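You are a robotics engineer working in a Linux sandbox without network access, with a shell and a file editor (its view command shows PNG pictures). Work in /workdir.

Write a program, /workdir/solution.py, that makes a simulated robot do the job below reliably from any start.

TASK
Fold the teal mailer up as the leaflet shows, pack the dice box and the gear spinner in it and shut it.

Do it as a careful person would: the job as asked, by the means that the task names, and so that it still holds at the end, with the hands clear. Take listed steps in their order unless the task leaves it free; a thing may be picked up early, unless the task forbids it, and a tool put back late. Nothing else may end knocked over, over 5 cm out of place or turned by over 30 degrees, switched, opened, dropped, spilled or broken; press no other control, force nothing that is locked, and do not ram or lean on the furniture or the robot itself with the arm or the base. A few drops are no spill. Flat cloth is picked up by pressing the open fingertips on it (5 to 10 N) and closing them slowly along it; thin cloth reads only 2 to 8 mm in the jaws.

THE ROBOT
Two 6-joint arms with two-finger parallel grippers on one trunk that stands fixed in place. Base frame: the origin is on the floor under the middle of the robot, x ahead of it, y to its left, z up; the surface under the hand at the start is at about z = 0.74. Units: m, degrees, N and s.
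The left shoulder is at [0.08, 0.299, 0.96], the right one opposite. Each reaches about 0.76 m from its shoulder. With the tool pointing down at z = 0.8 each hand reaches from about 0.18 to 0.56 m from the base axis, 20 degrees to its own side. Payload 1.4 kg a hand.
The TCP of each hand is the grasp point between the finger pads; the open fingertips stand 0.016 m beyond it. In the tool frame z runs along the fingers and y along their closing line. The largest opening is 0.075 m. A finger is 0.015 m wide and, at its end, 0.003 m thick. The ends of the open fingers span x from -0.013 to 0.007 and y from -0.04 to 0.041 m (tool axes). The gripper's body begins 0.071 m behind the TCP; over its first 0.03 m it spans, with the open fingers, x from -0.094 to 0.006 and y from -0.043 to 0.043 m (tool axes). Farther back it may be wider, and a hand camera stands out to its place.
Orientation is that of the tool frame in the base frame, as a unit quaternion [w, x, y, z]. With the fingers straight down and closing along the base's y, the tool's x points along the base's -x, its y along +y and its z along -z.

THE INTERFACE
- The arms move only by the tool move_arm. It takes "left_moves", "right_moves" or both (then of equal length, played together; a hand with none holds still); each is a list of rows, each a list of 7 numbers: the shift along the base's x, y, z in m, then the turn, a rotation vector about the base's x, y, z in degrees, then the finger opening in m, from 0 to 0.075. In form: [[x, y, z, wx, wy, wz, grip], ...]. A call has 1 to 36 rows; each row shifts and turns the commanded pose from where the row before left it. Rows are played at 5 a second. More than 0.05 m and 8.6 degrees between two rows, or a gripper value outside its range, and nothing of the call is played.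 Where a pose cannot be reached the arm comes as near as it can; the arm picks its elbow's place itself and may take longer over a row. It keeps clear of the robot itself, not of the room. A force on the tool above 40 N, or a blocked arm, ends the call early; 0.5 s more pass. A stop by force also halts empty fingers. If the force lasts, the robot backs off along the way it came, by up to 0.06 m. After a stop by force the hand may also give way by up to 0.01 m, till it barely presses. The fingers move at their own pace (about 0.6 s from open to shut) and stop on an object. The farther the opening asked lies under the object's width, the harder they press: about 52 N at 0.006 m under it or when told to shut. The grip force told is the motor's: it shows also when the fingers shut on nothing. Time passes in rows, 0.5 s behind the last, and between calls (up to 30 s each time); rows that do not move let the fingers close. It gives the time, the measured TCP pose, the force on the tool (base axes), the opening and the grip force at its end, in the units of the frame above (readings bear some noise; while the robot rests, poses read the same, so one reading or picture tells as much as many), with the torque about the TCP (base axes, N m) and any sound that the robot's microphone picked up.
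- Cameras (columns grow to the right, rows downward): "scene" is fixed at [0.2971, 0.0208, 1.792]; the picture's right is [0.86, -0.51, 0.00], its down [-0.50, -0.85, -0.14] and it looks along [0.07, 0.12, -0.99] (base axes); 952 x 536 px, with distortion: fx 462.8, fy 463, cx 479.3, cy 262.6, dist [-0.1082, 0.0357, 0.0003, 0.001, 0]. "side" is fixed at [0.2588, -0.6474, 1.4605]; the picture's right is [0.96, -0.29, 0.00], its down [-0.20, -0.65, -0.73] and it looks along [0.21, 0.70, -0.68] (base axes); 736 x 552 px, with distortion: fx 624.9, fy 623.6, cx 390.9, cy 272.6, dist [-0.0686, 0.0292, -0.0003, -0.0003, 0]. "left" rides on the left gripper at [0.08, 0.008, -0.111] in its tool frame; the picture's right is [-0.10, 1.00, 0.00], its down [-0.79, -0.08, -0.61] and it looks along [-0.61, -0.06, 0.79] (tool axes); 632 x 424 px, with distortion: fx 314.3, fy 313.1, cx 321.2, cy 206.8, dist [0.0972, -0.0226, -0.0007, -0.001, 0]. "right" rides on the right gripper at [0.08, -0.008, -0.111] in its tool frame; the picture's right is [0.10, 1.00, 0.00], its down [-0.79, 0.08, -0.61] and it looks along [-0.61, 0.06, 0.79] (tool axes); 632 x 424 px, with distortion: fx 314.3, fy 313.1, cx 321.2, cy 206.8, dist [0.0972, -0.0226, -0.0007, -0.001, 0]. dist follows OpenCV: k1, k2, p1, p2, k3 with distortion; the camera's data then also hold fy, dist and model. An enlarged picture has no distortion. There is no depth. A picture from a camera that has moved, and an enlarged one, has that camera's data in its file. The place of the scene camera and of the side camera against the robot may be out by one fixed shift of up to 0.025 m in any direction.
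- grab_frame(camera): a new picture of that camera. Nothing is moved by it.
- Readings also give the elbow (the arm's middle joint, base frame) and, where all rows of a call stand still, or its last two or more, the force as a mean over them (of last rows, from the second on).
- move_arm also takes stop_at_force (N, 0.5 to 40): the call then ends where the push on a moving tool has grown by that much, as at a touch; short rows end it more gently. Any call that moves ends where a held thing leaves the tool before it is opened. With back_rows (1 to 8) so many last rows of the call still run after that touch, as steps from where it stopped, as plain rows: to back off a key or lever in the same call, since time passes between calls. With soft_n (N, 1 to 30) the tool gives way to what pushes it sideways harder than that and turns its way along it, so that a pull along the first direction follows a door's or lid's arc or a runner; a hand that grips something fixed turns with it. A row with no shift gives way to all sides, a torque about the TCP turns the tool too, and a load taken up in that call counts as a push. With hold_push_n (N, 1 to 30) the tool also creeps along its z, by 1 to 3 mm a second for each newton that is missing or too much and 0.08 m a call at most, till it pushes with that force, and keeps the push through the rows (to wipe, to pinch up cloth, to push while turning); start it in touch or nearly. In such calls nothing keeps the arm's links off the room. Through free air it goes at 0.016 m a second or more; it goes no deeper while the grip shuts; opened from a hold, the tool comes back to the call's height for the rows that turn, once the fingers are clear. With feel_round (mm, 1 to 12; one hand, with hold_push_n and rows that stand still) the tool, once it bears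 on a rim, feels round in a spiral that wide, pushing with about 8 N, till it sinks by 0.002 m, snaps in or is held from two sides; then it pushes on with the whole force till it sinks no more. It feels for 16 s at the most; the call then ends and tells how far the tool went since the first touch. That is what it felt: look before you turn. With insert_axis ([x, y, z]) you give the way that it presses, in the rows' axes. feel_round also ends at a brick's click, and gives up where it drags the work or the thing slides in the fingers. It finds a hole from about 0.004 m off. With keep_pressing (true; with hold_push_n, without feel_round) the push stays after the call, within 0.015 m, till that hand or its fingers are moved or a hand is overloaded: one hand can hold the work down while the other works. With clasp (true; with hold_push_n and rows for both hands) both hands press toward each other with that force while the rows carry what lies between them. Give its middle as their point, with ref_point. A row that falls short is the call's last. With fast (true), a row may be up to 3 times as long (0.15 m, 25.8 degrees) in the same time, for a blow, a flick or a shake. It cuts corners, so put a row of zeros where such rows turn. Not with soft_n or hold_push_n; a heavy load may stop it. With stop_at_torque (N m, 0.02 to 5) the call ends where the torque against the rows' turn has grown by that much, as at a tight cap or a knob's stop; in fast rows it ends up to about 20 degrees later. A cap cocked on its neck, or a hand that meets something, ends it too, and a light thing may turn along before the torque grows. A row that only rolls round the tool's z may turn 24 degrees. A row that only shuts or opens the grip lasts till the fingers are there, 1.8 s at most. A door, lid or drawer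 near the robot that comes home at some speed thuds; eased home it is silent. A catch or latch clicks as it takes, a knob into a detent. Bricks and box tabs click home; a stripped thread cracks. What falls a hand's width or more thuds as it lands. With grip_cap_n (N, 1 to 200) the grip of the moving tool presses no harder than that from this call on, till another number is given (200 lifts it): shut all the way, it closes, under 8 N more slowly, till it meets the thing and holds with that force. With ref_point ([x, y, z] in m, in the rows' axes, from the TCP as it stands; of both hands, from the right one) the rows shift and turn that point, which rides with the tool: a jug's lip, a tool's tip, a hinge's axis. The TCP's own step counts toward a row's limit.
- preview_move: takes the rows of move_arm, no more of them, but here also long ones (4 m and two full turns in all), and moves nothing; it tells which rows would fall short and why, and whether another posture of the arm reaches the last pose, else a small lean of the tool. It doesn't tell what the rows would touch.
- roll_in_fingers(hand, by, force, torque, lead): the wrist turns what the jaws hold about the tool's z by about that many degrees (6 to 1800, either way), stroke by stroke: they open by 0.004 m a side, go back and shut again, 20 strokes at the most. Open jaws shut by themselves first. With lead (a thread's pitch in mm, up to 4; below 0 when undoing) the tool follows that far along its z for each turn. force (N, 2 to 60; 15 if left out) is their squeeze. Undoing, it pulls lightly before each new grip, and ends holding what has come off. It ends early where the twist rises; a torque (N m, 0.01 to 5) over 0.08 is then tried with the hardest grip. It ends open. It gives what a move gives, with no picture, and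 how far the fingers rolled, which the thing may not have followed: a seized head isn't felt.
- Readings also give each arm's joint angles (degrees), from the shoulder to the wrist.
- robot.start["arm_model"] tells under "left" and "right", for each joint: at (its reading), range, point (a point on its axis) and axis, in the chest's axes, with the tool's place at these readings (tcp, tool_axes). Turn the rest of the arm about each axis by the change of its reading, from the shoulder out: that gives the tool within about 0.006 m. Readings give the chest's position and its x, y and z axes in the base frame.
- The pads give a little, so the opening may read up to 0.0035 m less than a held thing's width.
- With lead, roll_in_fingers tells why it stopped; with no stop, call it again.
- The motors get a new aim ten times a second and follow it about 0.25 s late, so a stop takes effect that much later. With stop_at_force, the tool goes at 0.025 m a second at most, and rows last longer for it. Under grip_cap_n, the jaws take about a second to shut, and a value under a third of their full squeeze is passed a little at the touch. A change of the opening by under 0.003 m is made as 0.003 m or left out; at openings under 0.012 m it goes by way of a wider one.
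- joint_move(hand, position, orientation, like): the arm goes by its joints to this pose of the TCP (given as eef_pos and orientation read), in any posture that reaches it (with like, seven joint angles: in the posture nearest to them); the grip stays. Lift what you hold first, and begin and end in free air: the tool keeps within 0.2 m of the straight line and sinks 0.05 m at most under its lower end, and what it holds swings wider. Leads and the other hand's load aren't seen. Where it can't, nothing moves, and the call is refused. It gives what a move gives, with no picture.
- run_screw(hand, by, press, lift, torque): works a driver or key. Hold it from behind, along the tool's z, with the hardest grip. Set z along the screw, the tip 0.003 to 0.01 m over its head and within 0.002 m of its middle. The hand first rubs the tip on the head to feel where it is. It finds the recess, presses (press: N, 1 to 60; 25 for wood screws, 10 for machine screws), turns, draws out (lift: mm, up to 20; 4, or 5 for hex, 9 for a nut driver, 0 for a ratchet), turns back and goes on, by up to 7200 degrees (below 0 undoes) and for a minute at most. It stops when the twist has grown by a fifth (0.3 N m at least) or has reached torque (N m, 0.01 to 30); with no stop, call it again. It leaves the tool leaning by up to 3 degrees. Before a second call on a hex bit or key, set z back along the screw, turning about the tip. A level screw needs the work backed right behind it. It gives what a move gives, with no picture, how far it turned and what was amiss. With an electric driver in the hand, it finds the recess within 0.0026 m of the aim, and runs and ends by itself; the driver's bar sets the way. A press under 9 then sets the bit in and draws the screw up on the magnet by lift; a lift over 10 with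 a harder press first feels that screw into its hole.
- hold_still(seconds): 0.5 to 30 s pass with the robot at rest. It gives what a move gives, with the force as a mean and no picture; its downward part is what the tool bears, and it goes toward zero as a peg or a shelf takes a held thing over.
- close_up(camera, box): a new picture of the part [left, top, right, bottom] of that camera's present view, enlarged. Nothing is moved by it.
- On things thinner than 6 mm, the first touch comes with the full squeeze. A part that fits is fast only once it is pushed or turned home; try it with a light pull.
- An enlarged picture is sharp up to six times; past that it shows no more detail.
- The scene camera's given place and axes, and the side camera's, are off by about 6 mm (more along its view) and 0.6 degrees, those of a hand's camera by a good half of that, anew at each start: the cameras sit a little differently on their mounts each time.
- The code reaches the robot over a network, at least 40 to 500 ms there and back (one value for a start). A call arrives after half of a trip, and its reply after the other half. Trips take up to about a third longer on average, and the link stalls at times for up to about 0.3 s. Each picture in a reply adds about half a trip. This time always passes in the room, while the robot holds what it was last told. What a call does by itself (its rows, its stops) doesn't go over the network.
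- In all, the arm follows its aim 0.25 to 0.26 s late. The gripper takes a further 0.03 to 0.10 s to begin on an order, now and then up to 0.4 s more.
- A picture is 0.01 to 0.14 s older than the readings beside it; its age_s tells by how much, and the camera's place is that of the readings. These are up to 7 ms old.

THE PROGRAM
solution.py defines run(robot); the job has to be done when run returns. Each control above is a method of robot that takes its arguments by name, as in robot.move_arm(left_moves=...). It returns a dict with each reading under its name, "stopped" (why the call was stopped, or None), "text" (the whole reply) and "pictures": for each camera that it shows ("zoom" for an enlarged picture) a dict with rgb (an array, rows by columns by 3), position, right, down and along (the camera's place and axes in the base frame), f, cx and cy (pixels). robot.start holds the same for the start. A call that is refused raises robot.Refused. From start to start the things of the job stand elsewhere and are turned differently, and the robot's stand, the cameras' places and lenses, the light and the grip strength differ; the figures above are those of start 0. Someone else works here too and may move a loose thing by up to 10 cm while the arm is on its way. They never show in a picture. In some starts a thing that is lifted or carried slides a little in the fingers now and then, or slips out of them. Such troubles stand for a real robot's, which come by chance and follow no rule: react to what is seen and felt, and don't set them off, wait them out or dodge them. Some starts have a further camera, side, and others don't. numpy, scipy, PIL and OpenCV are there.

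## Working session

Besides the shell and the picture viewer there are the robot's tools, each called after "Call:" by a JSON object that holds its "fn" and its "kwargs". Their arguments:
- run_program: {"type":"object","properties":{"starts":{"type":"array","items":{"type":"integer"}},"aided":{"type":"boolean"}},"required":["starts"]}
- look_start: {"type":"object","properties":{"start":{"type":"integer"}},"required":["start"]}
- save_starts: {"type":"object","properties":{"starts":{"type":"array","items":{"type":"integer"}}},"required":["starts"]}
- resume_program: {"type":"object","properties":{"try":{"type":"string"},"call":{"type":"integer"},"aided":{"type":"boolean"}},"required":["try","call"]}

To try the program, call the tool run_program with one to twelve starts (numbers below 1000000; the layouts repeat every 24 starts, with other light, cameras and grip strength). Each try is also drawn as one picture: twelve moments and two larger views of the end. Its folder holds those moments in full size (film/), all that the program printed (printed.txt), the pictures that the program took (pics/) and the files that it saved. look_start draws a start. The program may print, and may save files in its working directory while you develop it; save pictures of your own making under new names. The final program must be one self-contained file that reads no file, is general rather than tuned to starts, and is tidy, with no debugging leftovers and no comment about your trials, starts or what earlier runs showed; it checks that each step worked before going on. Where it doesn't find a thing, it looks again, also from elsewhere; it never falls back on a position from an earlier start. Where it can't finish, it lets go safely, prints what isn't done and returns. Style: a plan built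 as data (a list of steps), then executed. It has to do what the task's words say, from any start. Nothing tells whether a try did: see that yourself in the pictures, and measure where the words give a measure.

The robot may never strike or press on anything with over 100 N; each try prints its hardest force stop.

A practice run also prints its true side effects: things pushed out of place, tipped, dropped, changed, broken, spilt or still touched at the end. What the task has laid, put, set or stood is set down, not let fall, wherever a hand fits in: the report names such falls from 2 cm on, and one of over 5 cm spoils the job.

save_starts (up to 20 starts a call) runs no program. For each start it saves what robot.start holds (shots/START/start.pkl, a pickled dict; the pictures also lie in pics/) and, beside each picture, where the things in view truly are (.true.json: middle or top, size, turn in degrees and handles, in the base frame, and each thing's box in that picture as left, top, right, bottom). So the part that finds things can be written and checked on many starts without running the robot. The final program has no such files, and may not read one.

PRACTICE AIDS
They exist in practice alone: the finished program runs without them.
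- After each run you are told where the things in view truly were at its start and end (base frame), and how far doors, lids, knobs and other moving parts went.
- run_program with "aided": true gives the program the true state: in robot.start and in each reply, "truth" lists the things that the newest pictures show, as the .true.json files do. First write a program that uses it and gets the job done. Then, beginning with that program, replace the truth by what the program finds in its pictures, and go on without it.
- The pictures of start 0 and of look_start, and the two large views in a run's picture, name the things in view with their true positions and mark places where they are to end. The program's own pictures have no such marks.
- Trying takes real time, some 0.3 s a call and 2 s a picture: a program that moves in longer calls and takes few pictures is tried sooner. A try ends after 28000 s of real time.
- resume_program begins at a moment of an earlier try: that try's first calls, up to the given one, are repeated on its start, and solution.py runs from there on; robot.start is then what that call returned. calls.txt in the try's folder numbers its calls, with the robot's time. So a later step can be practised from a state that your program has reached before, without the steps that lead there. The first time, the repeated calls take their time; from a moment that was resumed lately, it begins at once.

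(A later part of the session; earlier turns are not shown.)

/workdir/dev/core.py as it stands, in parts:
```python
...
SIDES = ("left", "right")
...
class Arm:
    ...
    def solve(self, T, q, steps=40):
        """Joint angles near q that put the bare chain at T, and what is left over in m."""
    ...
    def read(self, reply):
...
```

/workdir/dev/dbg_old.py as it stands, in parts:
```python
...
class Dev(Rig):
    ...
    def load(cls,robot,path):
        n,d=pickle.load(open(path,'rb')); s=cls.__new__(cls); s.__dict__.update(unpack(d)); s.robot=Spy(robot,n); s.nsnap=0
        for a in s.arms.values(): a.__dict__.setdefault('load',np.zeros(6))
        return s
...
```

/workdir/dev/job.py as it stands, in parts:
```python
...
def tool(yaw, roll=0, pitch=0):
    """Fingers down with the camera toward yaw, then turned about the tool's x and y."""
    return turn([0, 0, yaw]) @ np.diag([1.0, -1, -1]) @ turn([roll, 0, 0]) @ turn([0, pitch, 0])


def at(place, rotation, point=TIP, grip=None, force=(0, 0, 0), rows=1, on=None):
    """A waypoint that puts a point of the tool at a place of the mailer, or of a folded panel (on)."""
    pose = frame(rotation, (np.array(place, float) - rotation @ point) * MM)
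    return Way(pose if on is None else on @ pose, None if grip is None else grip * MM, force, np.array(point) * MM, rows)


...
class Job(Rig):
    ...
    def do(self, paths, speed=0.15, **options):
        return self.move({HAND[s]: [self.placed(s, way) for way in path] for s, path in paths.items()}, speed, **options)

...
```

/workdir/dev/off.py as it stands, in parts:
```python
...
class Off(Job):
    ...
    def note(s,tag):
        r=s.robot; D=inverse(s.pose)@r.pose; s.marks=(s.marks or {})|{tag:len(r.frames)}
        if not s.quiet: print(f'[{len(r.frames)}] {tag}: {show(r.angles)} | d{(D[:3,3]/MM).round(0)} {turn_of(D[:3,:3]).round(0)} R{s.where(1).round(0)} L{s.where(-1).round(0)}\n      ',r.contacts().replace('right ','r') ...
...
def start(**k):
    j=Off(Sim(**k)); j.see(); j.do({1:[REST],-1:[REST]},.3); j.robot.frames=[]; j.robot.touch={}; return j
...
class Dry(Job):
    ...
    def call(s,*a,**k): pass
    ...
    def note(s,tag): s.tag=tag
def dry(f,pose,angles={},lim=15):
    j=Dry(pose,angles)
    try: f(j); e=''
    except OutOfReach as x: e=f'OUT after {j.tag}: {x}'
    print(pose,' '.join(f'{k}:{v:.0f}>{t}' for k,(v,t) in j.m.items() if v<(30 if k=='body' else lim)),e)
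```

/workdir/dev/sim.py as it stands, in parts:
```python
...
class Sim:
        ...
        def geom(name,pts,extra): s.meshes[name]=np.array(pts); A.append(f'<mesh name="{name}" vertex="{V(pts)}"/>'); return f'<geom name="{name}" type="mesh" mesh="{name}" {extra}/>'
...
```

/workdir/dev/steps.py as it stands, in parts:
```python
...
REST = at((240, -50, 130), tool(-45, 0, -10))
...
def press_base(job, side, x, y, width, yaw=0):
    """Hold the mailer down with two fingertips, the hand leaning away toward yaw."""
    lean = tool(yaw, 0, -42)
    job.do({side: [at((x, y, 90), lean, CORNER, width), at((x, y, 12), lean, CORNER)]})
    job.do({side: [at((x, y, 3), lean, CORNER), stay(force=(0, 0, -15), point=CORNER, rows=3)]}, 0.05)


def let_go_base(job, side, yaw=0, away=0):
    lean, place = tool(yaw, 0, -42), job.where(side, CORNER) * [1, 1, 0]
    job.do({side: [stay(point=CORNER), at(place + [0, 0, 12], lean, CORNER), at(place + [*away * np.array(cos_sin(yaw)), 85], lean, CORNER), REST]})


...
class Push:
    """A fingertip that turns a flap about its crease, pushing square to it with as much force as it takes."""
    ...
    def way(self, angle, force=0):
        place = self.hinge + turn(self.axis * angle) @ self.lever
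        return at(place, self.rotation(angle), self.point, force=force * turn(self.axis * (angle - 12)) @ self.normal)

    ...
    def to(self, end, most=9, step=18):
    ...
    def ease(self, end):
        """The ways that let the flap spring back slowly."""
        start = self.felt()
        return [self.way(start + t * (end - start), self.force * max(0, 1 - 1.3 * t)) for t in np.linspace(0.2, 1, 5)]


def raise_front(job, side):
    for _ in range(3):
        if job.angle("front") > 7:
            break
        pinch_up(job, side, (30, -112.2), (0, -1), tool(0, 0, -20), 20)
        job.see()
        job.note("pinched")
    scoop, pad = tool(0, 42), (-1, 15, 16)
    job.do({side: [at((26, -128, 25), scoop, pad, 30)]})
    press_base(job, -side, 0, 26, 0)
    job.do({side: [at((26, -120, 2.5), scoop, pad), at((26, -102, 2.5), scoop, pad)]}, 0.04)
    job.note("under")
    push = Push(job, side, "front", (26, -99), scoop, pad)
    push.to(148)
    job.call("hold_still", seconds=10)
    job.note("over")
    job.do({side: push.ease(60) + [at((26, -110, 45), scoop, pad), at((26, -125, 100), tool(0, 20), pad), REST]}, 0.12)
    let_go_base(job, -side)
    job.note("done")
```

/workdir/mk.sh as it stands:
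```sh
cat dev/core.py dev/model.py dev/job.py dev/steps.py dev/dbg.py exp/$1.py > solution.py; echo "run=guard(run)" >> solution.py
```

```bash
cd /workdir && cat dev/sim.py dev/off.py && cut -c1-260 runs/035_start22/log.txt
```

```text
# offline stand-in for the robot (own model from measurements); exec after core.py, model.py
import mujoco, pickle
from scipy.spatial import ConvexHull
def _box(x0,x1,y0,y1,z0,z1): return [(x,y,z) for x in(x0,x1) for y in(y0,y1) for z in(z0,z1)]
def _cyl(c,ax,r,h0,h1,n=10):
    ax=np.array(ax,float); u=np.cross(ax,[.3,.5,.8]); u/=np.linalg.norm(u); v=np.cross(ax,u)
    return [np.array(c)+ax*h+r*(u*np.cos(t)+v*np.sin(t)) for t in np.arange(n)*2*np.pi/n for h in(h0,h1)]
def _pl(L): return [(x,y,z) for x,u,z in L for y in(0,u)]
FINGER=[_pl([(5,3,16),(-6.5,3,16),(5,3.9,13),(5,7.3,-5),(-26,6,-5)]),_pl([(5,7.3,-5),(-26,6,-5),(5,9.1,-13),(5,19.8,-38),(5,23,-55),(-60,13,-38),(-60,15,-55)]),
        _box(-92,5,0,15,-58,-45),_box(-40,5,0,23,-71,-55)]
BODY={'plate':_box(-94,6,-43,43,-92,-71),'motor':_cyl((-43,0,0),(0,0,1),29,-170,-92),'lump':_box(-98,-70,-15,15,-122,-92),'cam':_box(72,102,-20,20,-135,-105),'stick':_box(-15,75,-4,4,-130,-122)}
LEN={'front':160,'back':160,'lid':144,'tuck':134,'ear':55,'wing':90,'outer':103,'top':97,'inner':96}
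class Sim:
    class Refused(Exception): pass
    def __init__(s,pose=(0.38,-0.06,-90),angles={},neutral=None,stiff=1.,mu=.75,mucard=0.35,items=None,rng=(-100,185),latched=()):
        st=pickle.load(open('/workdir/shots/22/start.pkl','rb')); s.start=dict(st); s.meshes={}; s.stiff=stiff
        V=lambda a:' '.join(f'{x:.6f}' for x in np.ravel(a)); A=[]; B=[]; act=[]; eq=[]; ex=[]
        def geom(name,pts,extra): s.meshes[name]=np.array(pts); A.append(f'<mesh name="{name}" vertex="{V(pts)}"/>'); return f'<geom name="{name}" type="mesh" mesh="{name}" {extra}/>'
        s.kin={h:Arm(st,h) for h in SIDES}
        for h,a in s.kin.items():
            c=h[0].upper(); bit=2 if h=='left' else 4; hand=f'contype="{bit}" conaffinity="{7-bit}" friction="{mu} 0.002 0.0001" priority="1" mass="0" condim="4"'; x=''; p=a.points
            T=lambda pts:apply(a.home,np.array(pts,float)*MM)
            for j in range(6):
                com=[p[1],(p[1]+p[2])/2,(p[2]+p[3])/2,p[4],p[5],T([-43,0,-80])][j]; m=[.3,1.47,.98,.47,.4,.6][j]; I=[1e-3,.012,.007,8e-4,4e-4,1e-3][j]
                x+=f'<body name="{c}{j}" gravcomp="1"><inertial pos="{V(com)}" mass="{m}" diaginertia="{I} {I} {I}"/><joint name="{c}{j}" pos="{V(p[j])}" axis="{V(a.axes[j])}" ref="{a.q0[j]}" armature="{.032 if j<3 else .004}" damping="{5 if j<3 else 1}" frictionloss="{a.lead[1,j]*a.STIFFNESS[j]}" solreffriction="0.004 1" solimpfriction="0.995 0.999 0.001"/>'
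                act.append(f'<position joint="{c}{j}" kp="{a.STIFFNESS[j]}"/>')
                if j in(1,2): d=p[j+1]-p[j]; L=np.linalg.norm(d); x+=geom(f'{c}.link{j}',_cyl(p[j],d/L,.033,-.02,L+.02,8),hand)
                if j==3: x+=geom(f'{c}.wrist4',_cyl(p[4],a.axes[4],.032,-.06,.0,8)+_cyl(p[3],a.axes[3],.03,-.03,.03,8),hand)
                if j==4: x+=geom(f'{c}.wrist5',T(_cyl((-43,0,0),(0,0,1),31,-215,-170)),hand)
            for k,v in BODY.items(): x+=geom(f'{c}.{k}',T(v),hand)
            for sg,f in((1,'p'),(-1,'m')):
                x+=f'<body name="{c}{f}" gravcomp="1"><inertial pos="{V(T([-10,0,-30]))}" mass="0.08" diaginertia="1e-4 1e-4 1e-4"/><joint name="{c}{f}" type="slide" axis="{V(sg*a.home[:3,1])}" armature="1" damping="60"/>'
                x+=''.join(geom(f'{c}.{f}{i}',T(np.array(v)*[1,sg,1]),hand) for i,v in enumerate(FINGER))+'</body>'
            eq.append(f'<joint joint1="{c}p" joint2="{c}m" solref="0.004 1" solimp="0.99 0.999 0.001"/>'); act.append(f'<position joint="{c}p" kp="34000" forcerange="-104 104"/>'); ex.append(f'<exclude body1="{c}p" body2="{c}m"/>')
            B.append(x+'</body>'*6)
        def panel(n):
            par,_,_,out=PANELS[n]; o=np.array(out,float)*MM; area=abs(np.sum(o[:,0]*np.roll(o[:,1],1)-o[:,1]*np.roll(o[:,0],1)))/2; x=f'<body name="{n}">'
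            if par is None: x+='<freejoint name="base"/>'
            else:
                pt,ax=crease_line(n); L=LEN[n.split()[-1]]/160*stiff
                x+=f'<joint name="{n}" pos="{V(pt)}" axis="{V(ax)}" stiffness="{.18*L}" frictionloss="{.02*L}" damping="{.004*L+.001}" armature="2e-5" range="{np.radians(rng[0])} {np.radians(rng[1])}" solreffriction="0.003 1" solimpfriction="0.999 0.9999 0.001"/>'
            x+=geom(n,[(*q,z) for q in o for z in(0,CARD)],f'mass="{area*.45}" friction="{mucard} 0.001 0.0001" contype="1" conaffinity="7"')
            return x+''.join(panel(k) for k in PANELS if PANELS[k][0]==n)+'</body>'
        B.append(panel('base'))
        for h in SIDES: ex+=[f'<exclude body1="{h} inner" body2="{k}"/>' for k in('base',h+' outer')]+[f'<exclude body1="{h} outer" body2="{k}"/>' for k in()]
        for n,(p,yaw) in (items or {}).items():
            pts=_box(-.042,.042,-.023,.023,-.009,.009) if n=='dice' else _cyl((0,0,0),(0,0,1),.026,-.008,.008,16)
            B.append(f'<body name="{n}" pos="{V(p)}" euler="0 0 {np.radians(yaw)}"><freejoint/>'+geom(n,pts,'mass="0.04" friction="0.4 0.001 0.0001" contype="1" conaffinity="7"')+'</body>')
        xml=f'''<mujoco><compiler angle="radian"/><option timestep="0.001" integrator="implicitfast" cone="elliptic" impratio="5"><flag multiccd="enable"/></option>
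        <default><geom solref="0.004 1" solimp="0.99 0.999 0.001"/></default><asset>{''.join(A)}</asset><worldbody><geom name="table" type="plane" size="1 1 1" pos="0 0 {TABLE}" friction="0.45 0.001 0.0001" contype="1" conaffinity="7"/><geom name="BODY" type="box" size=".17 .45 .4" pos="0 0 .467" contype="0" conaffinity="6"/>{''.join(B)}</worldbody>
        <contact>{''.join(ex)}</contact><equality>{''.join(eq)}</equality><actuator>{''.join(act)}</actuator></mujoco>'''
        s.m=m=mujoco.MjModel.from_xml_string(xml); s.d=d=mujoco.MjData(m); s.adr=np.array([m.joint(n).qposadr[0] for n in CREASES]); s.jid=np.array([m.joint(n).id for n in CREASES])
        s.qa={h:np.array([m.joint(f'{h[0].upper()}{j}').qposadr[0] for j in range(6)]) for h in SIDES}; s.fa={h:[m.joint(h[0].upper()+f).qposadr[0] for f in 'pm'] for h in SIDES}
        s.ba=m.joint('base').qposadr[0]; d.qpos[s.ba:s.ba+7]=[pose[0],pose[1],TABLE,np.cos(np.radians(pose[2]/2)),0,0,np.sin(np.radians(pose[2]/2))]
        for n,i in zip(CREASES,s.adr): d.qpos[i]=np.radians(angles.get(n,0)); m.qpos_spring[i]=np.radians((neutral or {}).get(n,max(0,angles.get(n,0)-5) if angles.get(n,0)>=0 else angles[n]+5))
        s.aim={}; s.qc={}; s.want={}; s.gc={}; s.locked=set(); s.frames=[]; s.touch={}; s.peak={}
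        for h in latched: s.lock(h)
        for i,(h,sg) in enumerate((('left',1),('right',-1))):
            a=s.kin[h]; s.aim[h]=frame(np.diag([-1.,1,-1]),[.3,sg*.33,.95]); s.qc[h]=a.solve(s.aim[h],a.q0,200)[0]; d.qpos[s.qa[h]]=d.ctrl[7*i:7*i+6]=s.qc[h]; d.qpos[s.fa[h]]=d.ctrl[7*i+6]=.0375; s.want[h]=s.gc[h]=.075
        mujoco.mj_forward(m,d); s.start.update(s.reply()); s.n=0; s.film=True
        for h in SIDES:
            pic=dict(st['pictures'][h]); C=s.kin[h].chain(s.qc[h])[0]@s.kin[h].mount; pic.update(right=C[:3,0],down=C[:3,1],along=C[:3,2],position=C[:3,3]); s.start['pictures']={**s.start['pictures'],h:pic}
    def lock(s,h):
        for k in('outer','top','inner'): j=s.m.joint(f'{h} {k}'); s.m.qpos_spring[j.qposadr[0]]=np.pi/2; j.stiffness[0]=4; s.m.dof_damping[j.dofadr[0]]=.02; s.locked.add(f'{h} {k}')
    def state(s): return (s.d.qpos.copy(),s.d.ctrl.copy(),s.m.qpos_spring.copy(),dict(s.aim),dict(s.qc),dict(s.want),dict(s.gc),set(s.locked),s.d.time,s.m.actuator_forcerange.copy())
    def restore(s,t):
        s.d.qpos[:],s.d.ctrl[:],s.m.qpos_spring[:],s.aim,s.qc,s.want,s.gc,lk,s.d.time,s.m.actuator_forcerange[:]=t; s.d.qvel[:]=0
        for h in SIDES:
            if h+' top' in lk: s.lock(h)
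        mujoco.mj_forward(s.m,s.d)
    @property
    def angles(s): return dict(zip(CREASES,np.degrees(s.d.qpos[s.adr])))
    @property
    def pose(s): b=s.d.body('base'); return frame(b.xmat.reshape(3,3).copy(),b.xpos.copy())
    def tick(s,q1,n=10):
        m,d=s.m,s.d; q0=dict(s.qc); s.qc=q1; free=np.array([c not in s.locked for c in CREASES])
        for k in range(1,n+1):
            for i,h in enumerate(SIDES):
                d.ctrl[7*i:7*i+6]=q0[h]+(q1[h]-q0[h])*k/n; s.gc[h]+=np.clip(s.want[h]-s.gc[h],-.0025,.0025); d.ctrl[7*i+6]=s.gc[h]/2-(.003 if s.gc[h]<1e-4 else 0)
            mujoco.mj_step(m,d,20); th=d.qpos[s.adr]; ne=m.qpos_spring[s.adr]; y=np.radians(22)
            new=np.maximum(ne,np.where(th>y,.55*(th-y),-9)); back=(th<new-y); new=np.where(back,np.minimum(new,np.where(new>0,th+y,.55*(th+y))),new); new+=np.where(np.abs(th-new)>y,(th-new)*.02/200,0)
            m.qpos_spring[s.adr]=np.where(free,new,ne)
        a=s.angles
        for h in SIDES:
            if a[h+' top']+a[h+' inner']>174 and a[h+' outer']>75 and h+' top' not in s.locked: s.lock(h)
        f=np.zeros(6); now={}
        for i in range(d.ncon):
            c=d.contact[i]; g=[m.geom(x).name for x in c.geom]; hands=[x for x in g if x[1]=='.']
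            if hands or ('table' not in g):
                mujoco.mj_contactForce(m,d,i,f); key='~'.join(sorted(g)); now[key]=now.get(key,0)+f[0]
        for k,v in now.items(): s.touch[k]=max(s.touch.get(k,0),v)
        s.now=now
        for k,v in a.items(): s.peak[k]=max(s.peak.get(k,-999),v)
        if s.film: s.frames.append(d.qpos.copy())
    def reply(s,text=''):
        r={'time':s.d.time,'stopped':None,'text':text}
        for h,a in s.kin.items():
            q=s.d.qpos[s.qa[h]]; T,J=a.jacobian(q); x,y,z,w=Rotation.from_matrix(T[:3,:3]).as_quat(); F=-np.linalg.lstsq(J.T,(s.qc[h]-q)*a.STIFFNESS,rcond=None)[0]
            r.update({h+'_eef_pos':T[:3,3],h+'_orientation':[w,x,y,z],h+'_joint angles':np.insert(np.degrees(q),2,0),h+'_force':F[:3],h+'_width':float(s.d.qpos[s.fa[h]].sum())})
        return r
    def move_arm(s,left_moves=None,right_moves=None,grip_cap_n=None):
        rows={h:r for h,r in(('left',left_moves),('right',right_moves)) if r}; s.n+=1; text=''
        for h in rows:
            if grip_cap_n: s.m.actuator_forcerange[7*SIDES.index(h)+6]=np.array([-2,2])*min(grip_cap_n,52)
        for i in range(len(next(iter(rows.values())))):
            q=dict(s.qc); only=False
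            for h,r in rows.items():
                r=np.array(r[i]); only|=abs(r[6]-s.want[h])>1e-4 and not r[:6].any(); s.aim[h]=nudged(s.aim[h],np.r_[r[:3],np.radians(r[3:6])]); q[h],e=s.kin[h].solve(s.aim[h],q[h]); s.want[h]=r[6]
                if e>.003: text='out of reach'
            s.tick(q)
        for _ in range(3): s.tick(s.qc)
        return s.reply(text)
    def hold_still(s,seconds):
        for _ in range(int(seconds*5)): s.tick(s.qc)
        return s.reply()
    def contacts(s,least=.15):
        t=' '.join(f'{k}:{v:.1f}' for k,v in sorted(s.touch.items()) if v>least); s.touch={}; return t
    def draw(s,qpos,eye,at,size=(400,300),f=520):
        "z-buffer picture; eye, at in the base frame"
        m=s.m; d=mujoco.MjData(m); d.qpos[:]=qpos; mujoco.mj_kinematics(m,d); W,H=size
        z=np.array(at)-eye; z/=np.linalg.norm(z); x=np.cross(z,[0,0,1.]) if abs(z[2])<.99 else np.array([0,-1.,0]); x/=np.linalg.norm(x); R=np.c_[x,np.cross(z,x),z]
        img=np.full((H,W,3),(170,200,220),'u1'); zb=np.zeros((H,W),'f4'); idm=np.zeros((H,W),'i4'); U,Vv=np.meshgrid((np.arange(W)-W/2)/f,(np.arange(H)-H/2)/f)
        if not hasattr(s,'hulls'): s.hulls={n:ConvexHull(p) for n,p in s.meshes.items()}
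        for k,(n,h) in enumerate(s.hulls.items()):
            b=m.geom(n).bodyid[0]; Rb=d.xmat[b].reshape(3,3); P=(h.points@Rb.T+d.xpos[b]-eye)@R
            if P[:,2].min()<.05 or 'link' in n or 'wrist4' in n: continue
            uv=P[:,:2]/P[:,2:]*f+[W/2,H/2]; N=h.equations[:,:3]@Rb.T@R; col=np.array({'L.':(200,130,110),'R.':(120,120,200)}.get(n[:2],(150,160,20) if n in PANELS else (30,130,240)),float)
            for tri,nn in zip(h.simplices,N):
                dd=nn@P[tri[0]]
                if dd>=0: continue
                x0,y0=np.maximum(np.floor(uv[tri].min(0)),0).astype(int); x1,y1=np.minimum(np.ceil(uv[tri].max(0))+1,[W,H]).astype(int)
                if x1<=x0 or y1<=y0: continue
                mk=np.zeros((y1-y0,x1-x0),'u1'); cv2.fillConvexPoly(mk,((uv[tri]-[x0,y0])*16).astype('i4'),1,shift=4); w=np.s_[y0:y1,x0:x1]
                iz=np.clip((nn[0]*U[w]+nn[1]*Vv[w]+nn[2])/dd,1/P[tri,2].max(),1/P[tri,2].min()); ok=(mk>0)&(iz>zb[w]); zb[w][ok]=iz[ok]; idm[w][ok]=k+1; img[w][ok]=np.clip(col*(.75+.45*(nn@[-.35,-.7,-.6])),0,255)
        e=(idm!=np.roll(idm,1,0))|(idm!=np.roll(idm,1,1)); img[e]=img[e]//2
        return img
    def strip(s,name,first=0,last=None,n=8,eyes=((-.1,-.55,.35),),at=(0,0,.06),cols=4,size=(400,300),f=620):
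        "n frames between two frame numbers, from these eyes (mailer frame at the first frame)"
        fr=s.frames[first:last]; q=fr[0][s.ba:s.ba+7]; M=frame(Rotation.from_quat([*q[4:],q[3]]).as_matrix(),q[:3]); ims=[]
        for e in eyes:
            for i in np.linspace(0,len(fr)-1,n).astype(int):
                im=s.draw(fr[i],apply(M,e),apply(M,at),size,f*size[0]/400); cv2.putText(im,str(first+i),(4,16),0,.55,(0,0,0),1); ims.append(im)
        while len(ims)%cols: ims.append(ims[0]*0)
        cv2.imwrite(name,np.vstack([np.hstack(ims[i:i+cols]) for i in range(0,len(ims),cols)]))
# offline harness: exec this, then use start()/ck()
__name__='offline'
import sys,time
for f in('core','model','sim','job','steps'): exec(compile(open(f'/workdir/dev/{f}.py').read(),f,'exec'))
np.set_printoptions(precision=3,suppress=True,linewidth=200)
Arm.ERROR_MEAN=Arm.ERROR_MEAN*0
def short(n): return ''.join(w[0] for w in n.split()) if ' ' in n else n
def show(a): return ' '.join(f'{short(k)}={v:.0f}' for k,v in a.items() if abs(v)>1.5)
class Off(Job):
    err=np.zeros(3); quiet=False; marks=None
    def see(s,*a,**k):
        T=s.robot.pose; yaw=np.degrees(np.arctan2(T[1,0],T[0,0])); e=s.err*np.random.randn(3)
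        s.pose=frame(turn([0,0,yaw+e[2]]),[*(T[:2,3]+e[:2]*MM),TABLE]); s.angles=s.robot.angles
    def note(s,tag):
        r=s.robot; D=inverse(s.pose)@r.pose; s.marks=(s.marks or {})|{tag:len(r.frames)}
        if not s.quiet: print(f'[{len(r.frames)}] {tag}: {show(r.angles)} | d{(D[:3,3]/MM).round(0)} {turn_of(D[:3,:3]).round(0)} R{s.where(1).round(0)} L{s.where(-1).round(0)}\n      ',r.contacts().replace('right ','r').replace('left ','l'))
    def trace(s,p,goal,angle):
        v=s.where(p.side,p.point)-p.hinge
        if not s.quiet: print(f'{goal:.0f}>{angle:.0f} f{p.force:.1f} r{np.linalg.norm(np.cross(v,p.axis)):.0f}',end='; ')
    def rows(s,arm,poses,grips,loads):
        r=Job.rows(s,arm,poses,grips,loads); m=np.degrees(np.minimum(arm.goal-arm.limits[:,0],arm.limits[:,1]-arm.goal))
        if m.min()<6 and not s.quiet: print('   near limit',arm.side,np.degrees(arm.goal).round(0))
        return r
def _rows_to(s,arm,q,grip):
    r=Job.rows_to(s,arm,q,grip); P=apply(arm.aim,np.array([[85,0,-118],[0,0,16],[-94,43,-80],[-94,-43,-80],[0,60,-70],[0,-60,-70]])*MM)
    c=(np.linalg.norm(np.maximum(P[:,[0,2]]-[.165,.86],0),axis=1)-[.027,0,0,0,0,0]).min(); s.body=min(getattr(s,'body',9),c); return r
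Off.rows_to=_rows_to
_note=Off.note
def _n(s,tag):
    if getattr(s,'body',9)<.025 and not s.quiet: print('   BODY margin',round(s.body*1000))
    s.body=9; _note(s,tag)
Off.note=_n
def place(x,y,yaw): return frame(turn([0,0,yaw]),[x,y,TABLE])
def start(**k):
    j=Off(Sim(**k)); j.see(); j.do({1:[REST],-1:[REST]},.3); j.robot.frames=[]; j.robot.touch={}; return j
def film(j,a=0,b=None,**k):
    g=lambda x:(j.marks or {}).get(x,0) if isinstance(x,str) else x
    j.robot.strip('/workdir/tmp/a.png',max(0,g(a)-1),g(b),**k)
class Dry(Job):
    "kinematics only: margins of the aims to joint limits and body"
    def __init__(s,pose,angles={}):
        st=pickle.load(open('/workdir/shots/22/start.pkl','rb')); s.arms={h:Arm(st,h) for h in SIDES}; s.pose=place(*pose); s.angles={c:angles.get(c,0) for c in CREASES}; s.m={}; s.tag='0'
        for h,sg in(('left',1),('right',-1)): a=s.arms[h]; a.aim=frame(np.diag([-1.,1,-1]),[.3,sg*.33,.95]); a.q=a.goal=a.solve(a.aim,a.q0,200)[0]
        P=s.pose; s.pose=place(.42,0,-90); s.do({1:[REST],-1:[REST]}); s.m={}; s.pose=P
    def rows_to(s,arm,q,grip):
        r=_rows_to(s,arm,q,grip); m=np.degrees(np.minimum(q-arm.limits[:,0],arm.limits[:,1]-q)); k=arm.side[0]
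        for key,v in[(k+str(j+1),m[j]) for j in range(6)]+[('body',s.body*1000)]:
            if v<s.m.get(key,(999,))[0]: s.m[key]=(v,s.tag)
        s.body=9; return r
    def play(s,rows,**k):
        for h in rows: a=s.arms[h]; a.q=a.goal.copy(); a.width=max(a.grip,.003) if a.grip!=.045 else .064; a.reading=a.chain(a.q)[0]
        return True
    def call(s,*a,**k): pass
    def see(s,*a,**k): pass
    def settle(s,*a,**k): pass
    def trace(s,*a): pass
    def note(s,tag): s.tag=tag
def dry(f,pose,angles={},lim=15):
    j=Dry(pose,angles)
    try: f(j); e=''
    except OutOfReach as x: e=f'OUT after {j.tag}: {x}'
    print(pose,' '.join(f'{k}:{v:.0f}>{t}' for k,(v,t) in j.m.items() if v<(30 if k=='body' else lim)),e)
[122] 200s under: back=71 front=10 lid=-8 rw=6 | d[0. 0.] -0 z[(0, 0)] R[ 25. -95.  11.] [ 0. -3.  1.] w30 L[-6. 28.  6.] [-0.  2. 16.] w0
     push 20>13 f2.0 r51 ax1 [ 0.8  2.  -0. ]
     push 31>24 f3.0 r50 ax2 [1.1 2.1 1.2]
     push 42>42 f4.0 r48 ax2 [0.6 2.5 2.2]
     push 60>61 f4.1 r48 ax2 [0.6 2.6 2. ]
     push 79>80 f3.9 r48 ax2 [0.8 2.7 1.2]
     push 98>97 f3.8 r47 ax2 [0.7 3.3 0. ]
     push 115>117 f3.8 r49 ax1 [ 0.3  2.5 -0.3]
     push 135>135 f3.6 r48 ax1 [ 0.5  1.7 -1.4]
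   !! 131 move_arm  right hand out of reach, approached as far as the arm can: row 1 (row 1: the arm would meet the other arm; short by 0.005 m and 0.0 degrees)
     push 148>137 f3.5 r48 ax-0 [-0.  -0.1  0.1]
   !! 132 move_arm  right hand out of reach, approached as far as the arm can: row 1 (row 1: the arm would meet the other arm; short by 0.013 m and 2.0 degrees)
     push 148>137 f5.2 r49 ax0 [ 0.  -0.3  0.4]
   !! 133 move_arm  right hand out of reach, approached as far as the arm can: row 1 (row 1: the arm would meet the other arm; short by 0.015 m and 2.0 degrees)
     push 148>137 f6.8 r49 ax0 [ 0.  -0.3  0.4]
   !! 134 move_arm  right hand out of reach, approached as far as the arm can: row 1 (row 1: the arm would meet the other arm; short by 0.017 m and 2.0 degrees)
     push 148>137 f8.5 r49 ax0 [ 0.  -0.3  0.4]
   !! 135 move_arm  right hand out of reach, approached as far as the arm can: row 1 (row 1: the arm would meet the other arm; short by 0.018 m and 2.0 degrees)
     push 148>137 f9.0 r49 ax0 [ 0.  -0.2  0.3]
[136] 223s over: back=71 front=136 rfe=-4 lid=-8 lfe=-4 rw=6 | d[0. 0.] 0 z[(0, 0)] R[26. -6. 46.] [ 1. -4.  4.] w30 L[-6. 28.  5.] [ 1.  1. 14.] w0
     snap 1 right back=71 front=136 rfe=-4 lid=-8 lfe=-4 rw=6
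   !! 138 move_arm  right hand out of reach, approached as far as the arm can: row 2 (row 2: the arm would meet the other arm; short by 0.017 m and 0.0 degrees)
   !! 139 move_arm  left hand out of reach, approached as far as the arm can: row 2 (row 2: the arm would meet the other arm; short by 0.035 m and 6.0 degrees)
[139] 225s done: back=71 front=136 rfe=-4 lid=-8 lfe=-4 rw=6 | d[0. 0.] 0 z[(0, 0)] R[27. -5. 47.] [ 0. -4. -0.] w30 L[-5. 24.  4.] [-0.  0. 10.] w0
     snap 2 scene back=71 front=136 rfe=-4 lid=-8 lfe=-4 rw=6
[144] 225s end: back=71 front=136 rfe=-4 lid=-8 lfe=-4 rw=6 | d[-0.  0.] 0 z[(0, 0)] R[27. -5. 47.] [ 0. -4. -0.] w30 L[-4. 24.  4.] [-0.  0. 10.] w0
front=136 back=71 lid=-8 lfe=-4 rfe=-4 rw=6
```

```bash
cd /workdir && cat dev/dbg_old.py | head -120; cat mont.py; ls tmp | head -80; nproc; free -g
```

```text
import pickle, os, time
from PIL import Image
np.set_printoptions(precision=4, suppress=True, linewidth=200)
LOG=open('log.txt','w') if __name__!='offline' else None
def log(*a):
    LOG.write(' '.join(str(x) for x in a)+'\n'); LOG.flush()
def truth_pose(truth):
    m=[t for t in truth if t['name']=='teal mailer'][0]
    return frame(turn([0,0,m['yaw']]),[*m['centre'][:2],0.74])
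def angles(truth):
    ab=lambda n:''.join(w[0] for w in n.split()[2:]) if 'lid' not in n else 'lid' if n.endswith('lid') else n.split()[2][0]+'wing'
    return ' '.join(sorted(f"{ab(t['name'])}={t['now']:.0f}" for t in truth if 'now' in t and abs(t['now'])>0.6))+' | '+' '.join(f"{t['centre'][0]*1000:.0f},{t['centre'][1]*1000:.0f},{t['centre'][2]*1000-741:.0f} y{t['yaw']:.0f} t{t['tilt']}" for t in truth if t['name']=='teal mailer')
STD=('time','left_','right_','chest','left joints allow','right joints allow','taken')
class Spy:
    def __init__(s,robot,n=0): s._r=robot; s.start=robot.start; s.Refused=robot.Refused; s.n=n; s.truth=[]; s.t=0
    def __getattr__(s,name):
        def f(**kw):
            r=getattr(s._r,name)(**kw); s.n+=1; s.truth=r.get('truth',s.truth); s.t=r.get('time',s.t)
            ex=[l for l in r['text'].split('\n') if not l.startswith(STD) and name not in('close_up','preview_move')]
            if ex or r['stopped']: log('   !!',s.n,name,r['stopped'] or '',' / '.join(ex)[:300])
            return r
        return f
def TOOL(yaw,roll=0,pitch=0):
    "tool down; its x (camera side) at yaw degrees in the mailer frame; then tilted about own x / y"
    return turn([0,0,yaw])@np.diag([1.,-1,-1])@turn([roll,0,0])@turn([0,pitch,0])
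TIP=np.array([-1,0,16.])
def pack(o):
    if type(o).__module__==Rig.__module__: return {'__cls':type(o).__name__,'d':pack(o.__dict__)}
    if isinstance(o,dict): return {k:pack(v) for k,v in o.items()}
    if isinstance(o,(list,tuple)): return type(o)(pack(v) for v in o)
    return o
def unpack(o):
    if isinstance(o,dict) and '__cls' in o:
        c=globals()[o['__cls']]; x=c.__new__(c); x.__dict__.update(unpack(o['d'])); return x
    if isinstance(o,dict): return {k:unpack(v) for k,v in o.items()}
    if isinstance(o,(list,tuple)): return type(o)(unpack(v) for v in o)
    return o
class Dev(Rig):
    nsnap=0
    def P(s,p,R,tool=TIP):
        return s.M@frame(R,(np.array(p,float)-R@np.array(tool,float))*MM)
    def F(s,*f): return s.M[:3,:3]@np.array(f,float)
    def W(s,p,R,tool=TIP,w=None,f=(0,0,0),rows=1):
        return Way(None if p is None else s.P(p,R,tool),None if w is None else w*MM,s.F(*f),np.array(tool)*MM,rows)
    def at(s,h,tool=TIP):
        return (apply(inverse(s.M)@s.arms[h].pose,np.array(tool)*MM)/MM).round(1)
    def st(s,h,tag,tool=TIP):
        a=s.arms[h]; G=inverse(s.M)@a.true_pose(a.goal,a.heading)
        log(s.robot.n,tag,h[0],'at',s.at(h,tool),'err',(s.at(h,tool)-apply(G,np.array(tool)*MM)/MM).round(1),'F',(a.force@s.M[:3,:3]).round(0),'w',round(a.width*1000,1),angles(s.robot.truth))
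    def hand_view(s,h):
        v=View({'rgb':np.zeros((424,632,3),'u1'),'f':314,'cx':321,'cy':207,'right':[1,0,0],'down':[0,1,0],'along':[0,0,1],'position':[0,0,0]}); v.pose=s.arms[h].pose@s.arms[h].mount; return v
    def snap(s,cam,p=(0,0,30),half=150):
        s.nsnap+=1
        if cam in SIDES and half==150: r=s.robot.grab_frame(camera=cam); rgb=r['pictures'][cam]['rgb']
        elif cam in SIDES:
            a=s.arms[cam]; v=View(s.robot.start['pictures'][cam]) if 0 else s.hand_view(cam); P=apply(s.M,np.array(p)*MM); u=v.project(P); hp=half*MM*v.f[0]/np.linalg.norm(P-v.pose[:3,3]); H,W=v.rgb.shape[:2]
            r=s.robot.close_up(camera=cam,box=[int(max(0,u[0]-hp)),int(max(0,u[1]-hp*.75)),int(min(W,u[0]+hp)),int(min(H,u[1]+hp*.75))]); rgb=r['pictures']['zoom']['rgb']
        else:
            v=s.fixed[cam]; P=apply(s.M,np.array(p)*MM); u=v.project(P); hp=half*MM*v.f[0]/np.linalg.norm(P-v.pose[:3,3]); H,W=v.rgb.shape[:2]
            r=s.robot.close_up(camera=cam,box=[int(max(0,u[0]-hp)),int(max(0,u[1]-hp*.75)),int(min(W,u[0]+hp)),int(min(H,u[1]+hp*.75))]); rgb=r['pictures']['zoom']['rgb']
        Image.fromarray(rgb).save(f's{s.nsnap:02d}.png'); log(s.robot.n,'  snap',s.nsnap,angles(r.get('truth',[])))
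    def save(s,name):
        rb=s.robot; s.robot=None; pickle.dump((rb.n,pack(s.__dict__)),open(f'ck_{name}.pkl','wb')); s.robot=rb; log('CHECKPOINT',name,'call',rb.n)
    @classmethod
    def load(cls,robot,path):
        n,d=pickle.load(open(path,'rb')); s=cls.__new__(cls); s.__dict__.update(unpack(d)); s.robot=Spy(robot,n); s.nsnap=0
        for a in s.arms.values(): a.__dict__.setdefault('load',np.zeros(6))
        return s
def dev_start(robot,n=9):
    b=Dev(Spy(robot)); b.fixed={c:View(robot.start['pictures'][c]) for c in('scene','side')}; b.M=truth_pose(robot.start['truth'])
    DOWN=np.diag([-1.,1,-1]); park={'left':frame(DOWN,[0.25,0.42,0.95]),'right':frame(DOWN,[0.25,-0.42,0.95])}
    b.move({h:[Way(park[h],0.075)] for h in SIDES},0.2); rng=np.random.default_rng(1); S=[]
    for h,sg in(('left',1),('right',-1)):
        a=b.arms[h]; raw=[]
        while len(raw)<n:
            R=turn([0,0,rng.uniform(-90,90)-sg*35])@turn([rng.uniform(-35,35),rng.uniform(-40,15),0])@DOWN
            p=b.M[:3,3]+[rng.uniform(-0.13,0.12),sg*rng.uniform(-0.08,0.2),rng.uniform(0.09,0.17)]
            q2,e=a.solve(frame(R,p),a.q)
            if e>1e-4 or np.degrees(np.minimum(q2-a.limits[:,0],a.limits[:,1]-q2)).min()<12 or q2[2]>np.radians(155): continue
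            cp=p+R@[0.08,0,-0.111]; al=R@[-0.5,0,0.86]; hit=cp+al*(0.74-cp[2])/al[2]
            if np.linalg.norm(hit-apply(b.M,[0,0.05,0]))>0.1: continue
            b.move({h:[Way(frame(R,p),0.075)]},0.22); v=b.look(h)
            M,k,e=fit_blank(v,b.M,(45,30,20,12,8,5,3,3)); raw.append((v,a.q,a.heading,inverse(M)@v.pose,k,e,a.goal+a.push-a.q))
        m0=a.mount; a.mount,e=fit_mount([r[0] for r in raw],a.mount); log(h,'mount',gap(a.mount,m0)*1000,e,[(r[4],round(r[5],2)) for r in raw])
        S+=[(h,q,hd,0,T@inverse(a.mount)) for v,q,hd,T,k,e,l in raw if k>80 and e<0.3]
        for j in range(6):
            A=np.array([[1,r[2][j]] for r in raw]); x=np.linalg.solve(A.T@A+np.eye(2),A.T@[r[6][j] for r in raw]+[0,a.lead[1,j]]); a.lead[:,j]=x[0]+np.array([-1,1])*max(x[1],0.001)
        log('lead',np.degrees(a.lead).round(2).tolist())
        b.move({h:[Way(park[h])]},0.22)
    Ms=[b.M]; r=calibrate(b.arms,S,Ms); log('cal',(r.std(0)*1000).round(2),(gap(Ms[0],b.M)*1000).round(1)); b.D=Ms[0]@inverse(fine_truth(robot.start['truth'])); b.M=Ms[0]; b.S=S
    for h in SIDES: log(b.arms[h].errors.round(2).tolist(),(b.arms[h].tool*1000).round(1))
    b.save('cal'); log(os.getcwd(),os.path.exists('/workdir/dev/core.py')); return b
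def ang(b,name):
    t=[t['now'] for t in b.robot.truth if t['name']=='teal mailer '+name]; return t[0] if t else None
def cs(a): return np.cos(np.radians(a)),np.sin(np.radians(a))
def spring(b,h):
    "force the tool exerts (mailer axes), from the joint lag"
    a=b.arms[h]; qc,_=a.solve(a.aim,a.q); tau=(qc-a.q-a.push)*a.STIFFNESS; T,J=a.jacobian(a.q); Jp=J[:3]+np.cross(J[3:].T,0.016*T[:3,2]).T
    w=1/np.array([.3,.8,.6,.05,.06,.05]); return (np.linalg.lstsq(Jp.T*w[:,None],tau*w,rcond=None)[0]@b.M[:3,:3]).round(1)
import glob
def _call(s,name,**kw):
    r=Rig.call(s,name,**kw); auto(s); return r
def auto(s):
    os.makedirs('ck',exist_ok=True)
    pickle.dump((s.robot.n,s.robot.truth,pack({k:v for k,v in s.__dict__.items() if k not in('robot','fixed','reply')})),open(f'ck/{s.robot.n}.pkl','wb'))
Dev.call=_call
def resume(robot,run,n):
    d=glob.glob(f'/workdir/runs/{run}*')[0]; m=max(k for k in (int(os.path.basename(f)[:-4]) for f in glob.glob(d+'/ck/*.pkl')) if k<=n)
    _,truth,st=pickle.load(open(f'{d}/ck/{m}.pkl','rb')); s=Dev.__new__(Dev); s.__dict__.update(unpack(st)); s.robot=Spy(robot,n); s.robot.truth=truth; s.nsnap=0
    s0=pickle.load(open(f'/workdir/shots/{int(d.split("start")[-1])}/start.pkl','rb')); s.fixed={c:View(s0['pictures'][c]) for c in('scene','side') if c in s0['pictures']}
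    return s
def retruth(b):
    "set the mailer frame from the truth, keeping the calibration's offset"
    T=fine_truth(b.robot.truth)
    b.M=b.D@T
def fine_truth(truth):
    m=[t for t in truth if t['name']=='teal mailer'][0]; T=truth_pose(truth)
    ref={'right outer wall':(83.2,0),'left outer wall':(-83.2,0),'front wall':(0,-51.5),'back wall':(0,51.5)}
    A=[(0,0)]; B=[m['centre'][:2]]
import sys,glob,cv2,numpy as np
d=sorted(glob.glob('runs/*'))[-1] if len(sys.argv)<2 or sys.argv[1]=='-' else glob.glob('runs/'+sys.argv[1]+'*')[0]
fs=sorted(glob.glob(d+'/s[0-9]*.png'))
if len(sys.argv)>2: fs=[f for f in fs if int(f.split('/s')[-1][:-4]) in eval(sys.argv[2])]
if not fs: print(d); sys.exit()
n=len(fs); cols=1 if n==1 else 2 if n<=4 else 3 if n<=9 else 4; w={1:800,2:640,3:500,4:400}[cols]; h=w*3//4
ims=[]
for f in fs:
    im=cv2.imread(f); H,W=im.shape[:2]
    if W>H*4/3: x=int((W-H*4/3)/2); im=im[:,x:W-x]
    im=cv2.resize(im,(w,h),interpolation=cv2.INTER_AREA); im=(255*(im/255.)**0.8).astype('u1'); cv2.putText(im,f.split('/')[-1][:-4],(5,20),0,0.7,(0,0,255),2); ims.append(im)
while len(ims)%cols: ims.append(ims[0]*0)
cv2.imwrite('tmp/a.png',np.vstack([np.hstack(ims[i:i+cols]) for i in range(0,len(ims),cols)])); print(d)
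a.png
b.png
ba.py
cal1.py
coll.npy
coll.pkl
fing.py
fitc.py
fitc2.py
fitc3.py
fitc4.py
geo.py
gv.py
lay.py
m_scene_0.png
m_scene_1.png
m_scene_2.png
m_scene_3.png
montage.py
outl.py
r.py
rd.py
rd2.py
rect.png
rect.py
s0.py
s1.py
s2.py
t1.py
t2.py
t3.py
top.py
2
               total        used        free      shared  buff/cache   available
Mem:               3           0           3           0           0           3
Swap:              0           0           0
```

```bash
cd /workdir && cat >> dev/off.py <<'EOF'
_G={}
def apart(qL,wL,qR,wR):
    "least distance (mm) between the two arms' hulls"
    if not _G:
        s=Sim(); _G.update(s=s,L=[s.m.geom(n).id for n in s.meshes if n[:2]=='L.'],R=[s.m.geom(n).id for n in s.meshes if n[:2]=='R.'])
    s=_G['s']; d=s.d
    for h,q,w in(('left',qL,wL),('right',qR,wR)): d.qpos[s.qa[h]]=q; d.qpos[s.fa[h]]=w/2
    mujoco.mj_kinematics(s.m,d); best=(99,'')
    for a in _G['L']:
        for b in _G['R']:
            if np.linalg.norm(d.geom_xpos[a]-d.geom_xpos[b])-s.m.geom_rbound[a]-s.m.geom_rbound[b]<best[0]/1000:
                x=mujoco.mj_geomDistance(s.m,d,a,b,.099,None)*1000
                if x<best[0] and x!=0: best=(x,s.m.geom(a).name+'~'+s.m.geom(b).name)
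    return best
def _track(cls):
    old_rows,old_play=cls.rows_to,cls.play
    def rows_to(s,arm,q,grip):
        r=old_rows(s,arm,q,grip); s.__dict__.setdefault('tr',{}).setdefault(arm.side,[]).extend([(q.copy(),grip)]*len(r)); return r
    def play(s,rows,**k):
        tr=s.__dict__.pop('tr',{}); last=s.__dict__.setdefault('lastq',{h:(a.q,a.grip) for h,a in s.arms.items()})
        for i in range(max(len(v) for v in tr.values())):
            for h,v in tr.items(): last[h]=v[min(i,len(v)-1)]
            x=apart(*last['left'],*last['right'])
            if cls is Dry:
                if x[0]<s.m.get('apart',(999,))[0]: s.m['apart']=(x[0],s.tag+'/'+x[1])
            else: s.near=min(getattr(s,'near',(99,'')),x)
        return old_play(s,rows,**k)
    cls.rows_to,cls.play=rows_to,play
_track(Dry); _track(Off)
_note2=Off.note
def _n2(s,tag):
    if getattr(s,'near',(99,))[0]<25 and not s.quiet: print(f'   APART {s.near[0]:.0f} {s.near[1]}')
    s.near=(99,''); _note2(s,tag)
Off.note=_n2
EOF
sed -i "s/(30 if k=='body' else lim)/(30 if k in('body','apart') else lim)/" dev/off.py
cat > tmp/t.py <<'EOF'
exec(open('/workdir/dev/off.py').read())
for n in(129,130,131,132,135,138,139):
    _,t,st=pickle.load(open(f'/workdir/runs/035_start22/ck/{n}.pkl','rb')); A={h:st['arms'][h]['d'] for h in SIDES}
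    k=Sim().kin if n==129 else k
    qa={h:k[h].solve(A[h]['aim'],A[h]['q'])[0] for h in SIDES}
    print(n,apart(A['left']['q'],A['left']['width'],A['right']['q'],A['right']['width']),apart(qa['left'],A['left']['width'],qa['right'],A['right']['width']))
EOF
python3 tmp/t.py
```

```text
129 (4.9953069229270035, 'L.plate~R.m1') (-7.043824193112839, 'L.plate~R.p1')
130 (-3.977004957355032, 'L.plate~R.m1') (-17.325710404710293, 'L.plate~R.p1')
131 (-4.072469381569228, 'L.plate~R.m1') (-14.5429256727411, 'L.plate~R.p1')
132 (-4.68174932602302, 'L.plate~R.m1') (-14.290780440406749, 'L.plate~R.p1')
135 (-4.504972498020776, 'L.plate~R.m1') (-16.309724760019243, 'L.lump~R.m2')
138 (-6.41130253485505, 'L.plate~R.m1') (99, '')
139 (-5.083568777435985, 'L.plate~R.m1') (80.5195551947364, 'L.plate~R.wrist4')
```

```bash
cd /workdir && python3 - <<'EOF'
s=open('dev/steps.py').read()
a=s.index('    scoop, pad = tool(0, 42), (-1, 15, 16)')
s=s[:a]+'''    scoop, pad = tool(0, 42), (-1, 15, 16)
    job.do({side: [at((26, -128, 25), scoop, pad, 30)]})
    press_base(job, -side, 4, 36, 0)
    job.do({side: [at((26, -120, 2.5), scoop, pad), at((26, -102, 2.5), scoop, pad)]}, 0.04)
    job.note("under")
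    push = Push(job, side, "front", (26, -99), lambda angle: tool(0, np.interp(angle, [70, 130], [42, 56])), pad)
    push.to(146, 7)
    job.call("hold_still", seconds=10)
    job.note("over")
    job.do({side: push.ease(60) + [at((26, -110, 45), scoop, pad), at((26, -125, 100), tool(0, 20), pad), REST]}, 0.12)
    let_go_base(job, -side)
    job.note("done")
'''
open('dev/steps.py','w').write(s)
EOF
cat > tmp/t.py <<'EOF'
exec(open('/workdir/dev/off.py').read())
pinch_up=lambda *a:0
dry(lambda j:raise_front(j,1),(.44,0,-90),{'back':72,'front':9})
j=start(pose=(.44,0,-90),angles={'back':72,'front':9,'lid':-8}); raise_front(j,1)
EOF
python3 tmp/t.py
```

```text
(0.44, 0, -90) apart:-9>under/L.plate~R.m1 
[42] under: front=9 back=68 lid=-8 | d[ 0.  0. -0.] [-0. -0. -0.] R[ 26. -94.  12.] L[-2. 34.  7.]
       L.m0~base:9.4 L.p0~base:6.6 R.p0~front:2.0 R.p0~table:2.0
20>19 f2.0 r52; 37>37 f2.2 r50; 55>54 f2.1 r49; 72>71 f2.3 r49; 89>88 f2.5 r49; 106>105 f2.7 r49; 123>121 f2.9 r49; 139>136 f3.1 r50; 146>140 f3.6 r50; 146>140 f4.5 r50; 146>141 f5.4 r50; 146>141 f6.1 r51;    APART -12 L.plate~R.m1
[152] over: front=141 back=68 lid=-7 lfe=-6 rfe=-6 | d[ 0.  2. -0.] [-0. -0.  0.] R[25. -3. 48.] L[-2. 36.  7.]
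       L.m0~base:9.2 L.p0~base:10.8 R.p0~front:9.1 base~lfront ear:22.7 base~rfront ear:22.7 lfront ear~louter:5.4 rfront ear~router:5.4
   APART 4 L.plate~R.p1
[193] done: front=76 back=67 lid=-7 lfe=-5 rfe=-5 | d[ 0.  2. -0.] [-0. -0.  0.] R[242. -50. 130.] L[242. -50. 130.]
       L.m0~base:6.9 L.p0~base:9.2 R.p0~front:3.4
```

```bash
cd /workdir && cat > tmp/t.py <<'EOF'
exec(open('/workdir/dev/off.py').read())
def f(j,hx,hy,hyaw,sx,l1,w,syaw=0):
    scoop, pad = tool(syaw, 42), (-1, w/2, 16)
    j.do({1: [at((sx, -128, 25), scoop, pad, w)]})
    press_base(j, -1, hx, hy, 0, hyaw)
    push = Push(j, 1, "front", (sx, -99), lambda angle: tool(syaw, np.interp(angle, [70, 130], [42, l1])), pad)
    j.do({1:[push.way(a,4) for a in range(0,147,18)]})
for a in [(4,36,0,26,56,30),(4,36,0,26,42,30),(4,36,0,26,42,20),(4,36,0,26,56,0),(4,36,0,26,42,0),(15,36,0,26,42,22),(15,36,0,26,56,22),(20,36,0,30,50,22),(10,36,20,26,50,22),(10,36,-20,26,50,22),(10,36,0,26,50,22,-15),(10,36,0,26,50,22,15)]:
    print(a,end=' '); dry(lambda j:f(j,*a),(.44,0,-90),{'back':72,'front':9})
EOF
python3 tmp/t.py
```

```text
(4, 36, 0, 26, 56, 30) (0.44, 0, -90) apart:-9>0/L.plate~R.m1 
(4, 36, 0, 26, 42, 30) (0.44, 0, -90) apart:-4>0/L.plate~R.p1 
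(4, 36, 0, 26, 42, 20) (0.44, 0, -90) apart:-9>0/L.plate~R.m1 
(4, 36, 0, 26, 56, 0) (0.44, 0, -90) apart:1>0/L.plate~R.m1 
(4, 36, 0, 26, 42, 0) (0.44, 0, -90) apart:-12>0/L.plate~R.m1 
(15, 36, 0, 26, 42, 22) (0.44, 0, -90) apart:-4>0/L.plate~R.m1 
(15, 36, 0, 26, 56, 22) (0.44, 0, -90) apart:-4>0/L.plate~R.m1 
(20, 36, 0, 30, 50, 22) (0.44, 0, -90) apart:0>0/L.plate~R.m1 
(10, 36, 20, 26, 50, 22) (0.44, 0, -90) apart:1>0/L.plate~R.m1 
(10, 36, -20, 26, 50, 22) (0.44, 0, -90) apart:-5>0/L.plate~R.m1 
(10, 36, 0, 26, 50, 22, -15) (0.44, 0, -90) body:20>0 apart:-11>0/L.plate~R.p1 
(10, 36, 0, 26, 50, 22, 15) (0.44, 0, -90) apart:4>0/L.plate~R.m1 
```

```bash
cd /workdir && python3 - <<'EOF'
s=open('dev/steps.py').read()
s=s.replace('scoop, pad = tool(0, 42), (-1, 15, 16)','scoop, pad = tool(15, 42), (-1, 13, 16)').replace('scoop, pad, 30)]})\n    press_base(job, -side, 4, 36, 0)','scoop, pad, 26)]})\n    press_base(job, -side, 10, 32, 0, 15)').replace('lambda angle: tool(0, np.interp(angle, [70, 130], [42, 56]))','lambda angle: tool(15, np.interp(angle, [70, 130], [42, 52]))').replace('''0.12)
    let_go_base(job, -side)''','''0.12)
    let_go_base(job, -side, 15)''')
open('dev/steps.py','w').write(s)
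EOF
cat > tmp/t.py <<'EOF'
exec(open('/workdir/dev/off.py').read())
pinch_up=lambda *a:0
dry(lambda j:raise_front(j,1),(.44,0,-90),{'back':72,'front':9})
j=start(pose=(.44,0,-90),angles={'back':78,'front':9,'lid':-2}); raise_front(j,1)
EOF
python3 tmp/t.py
```

```text
(0.44, 0, -90) apart:8>under/L.plate~R.m1 
[44] under: front=9 back=62 | d[-0.  1. -0.] [-0. -0. -1.] R[ 23. -97.  11.] L[ 4. 28.  7.]
       L.m0~base:9.7 L.p0~base:6.5 L.plate~lid:0.6 R.p0~front:2.0 R.p0~table:4.0
20>18 f2.0 r51; 36>38 f2.3 r49; 56>54 f2.1 r49; 72>70 f2.4 r48; 88>87 f2.6 r48; 105>104 f2.8 r48; 122>120 f3.0 r48; 138>136 f3.2 r48; 146>141 f3.6 r48; 146>141 f4.4 r49; 146>141 f5.2 r49; 146>142 f5.9 r50;    APART 8 L.plate~R.m1
[154] over: front=141 back=62 lfe=-6 rfe=-6 | d[-0.  4. -0.] [-0. -0. -0.] R[23. -3. 45.] L[ 4. 30.  7.]
       L.m0~base:9.6 L.p0~base:9.1 L.plate~lid:0.6 R.p0~front:9.8 base~lfront ear:26.3 base~rfront ear:26.3 lfront ear~louter:5.7 rfront ear~router:5.7
   APART 24 L.plate~R.m1
[196] done: front=74 back=65 lfe=-6 rfe=-6 | d[-0.  4. -0.] [-0. -0. -0.] R[242. -49. 130.] L[242. -50. 130.]
       L.m0~base:7.0 L.p0~base:9.4 L.plate~lid:0.4 R.p0~front:3.3
```

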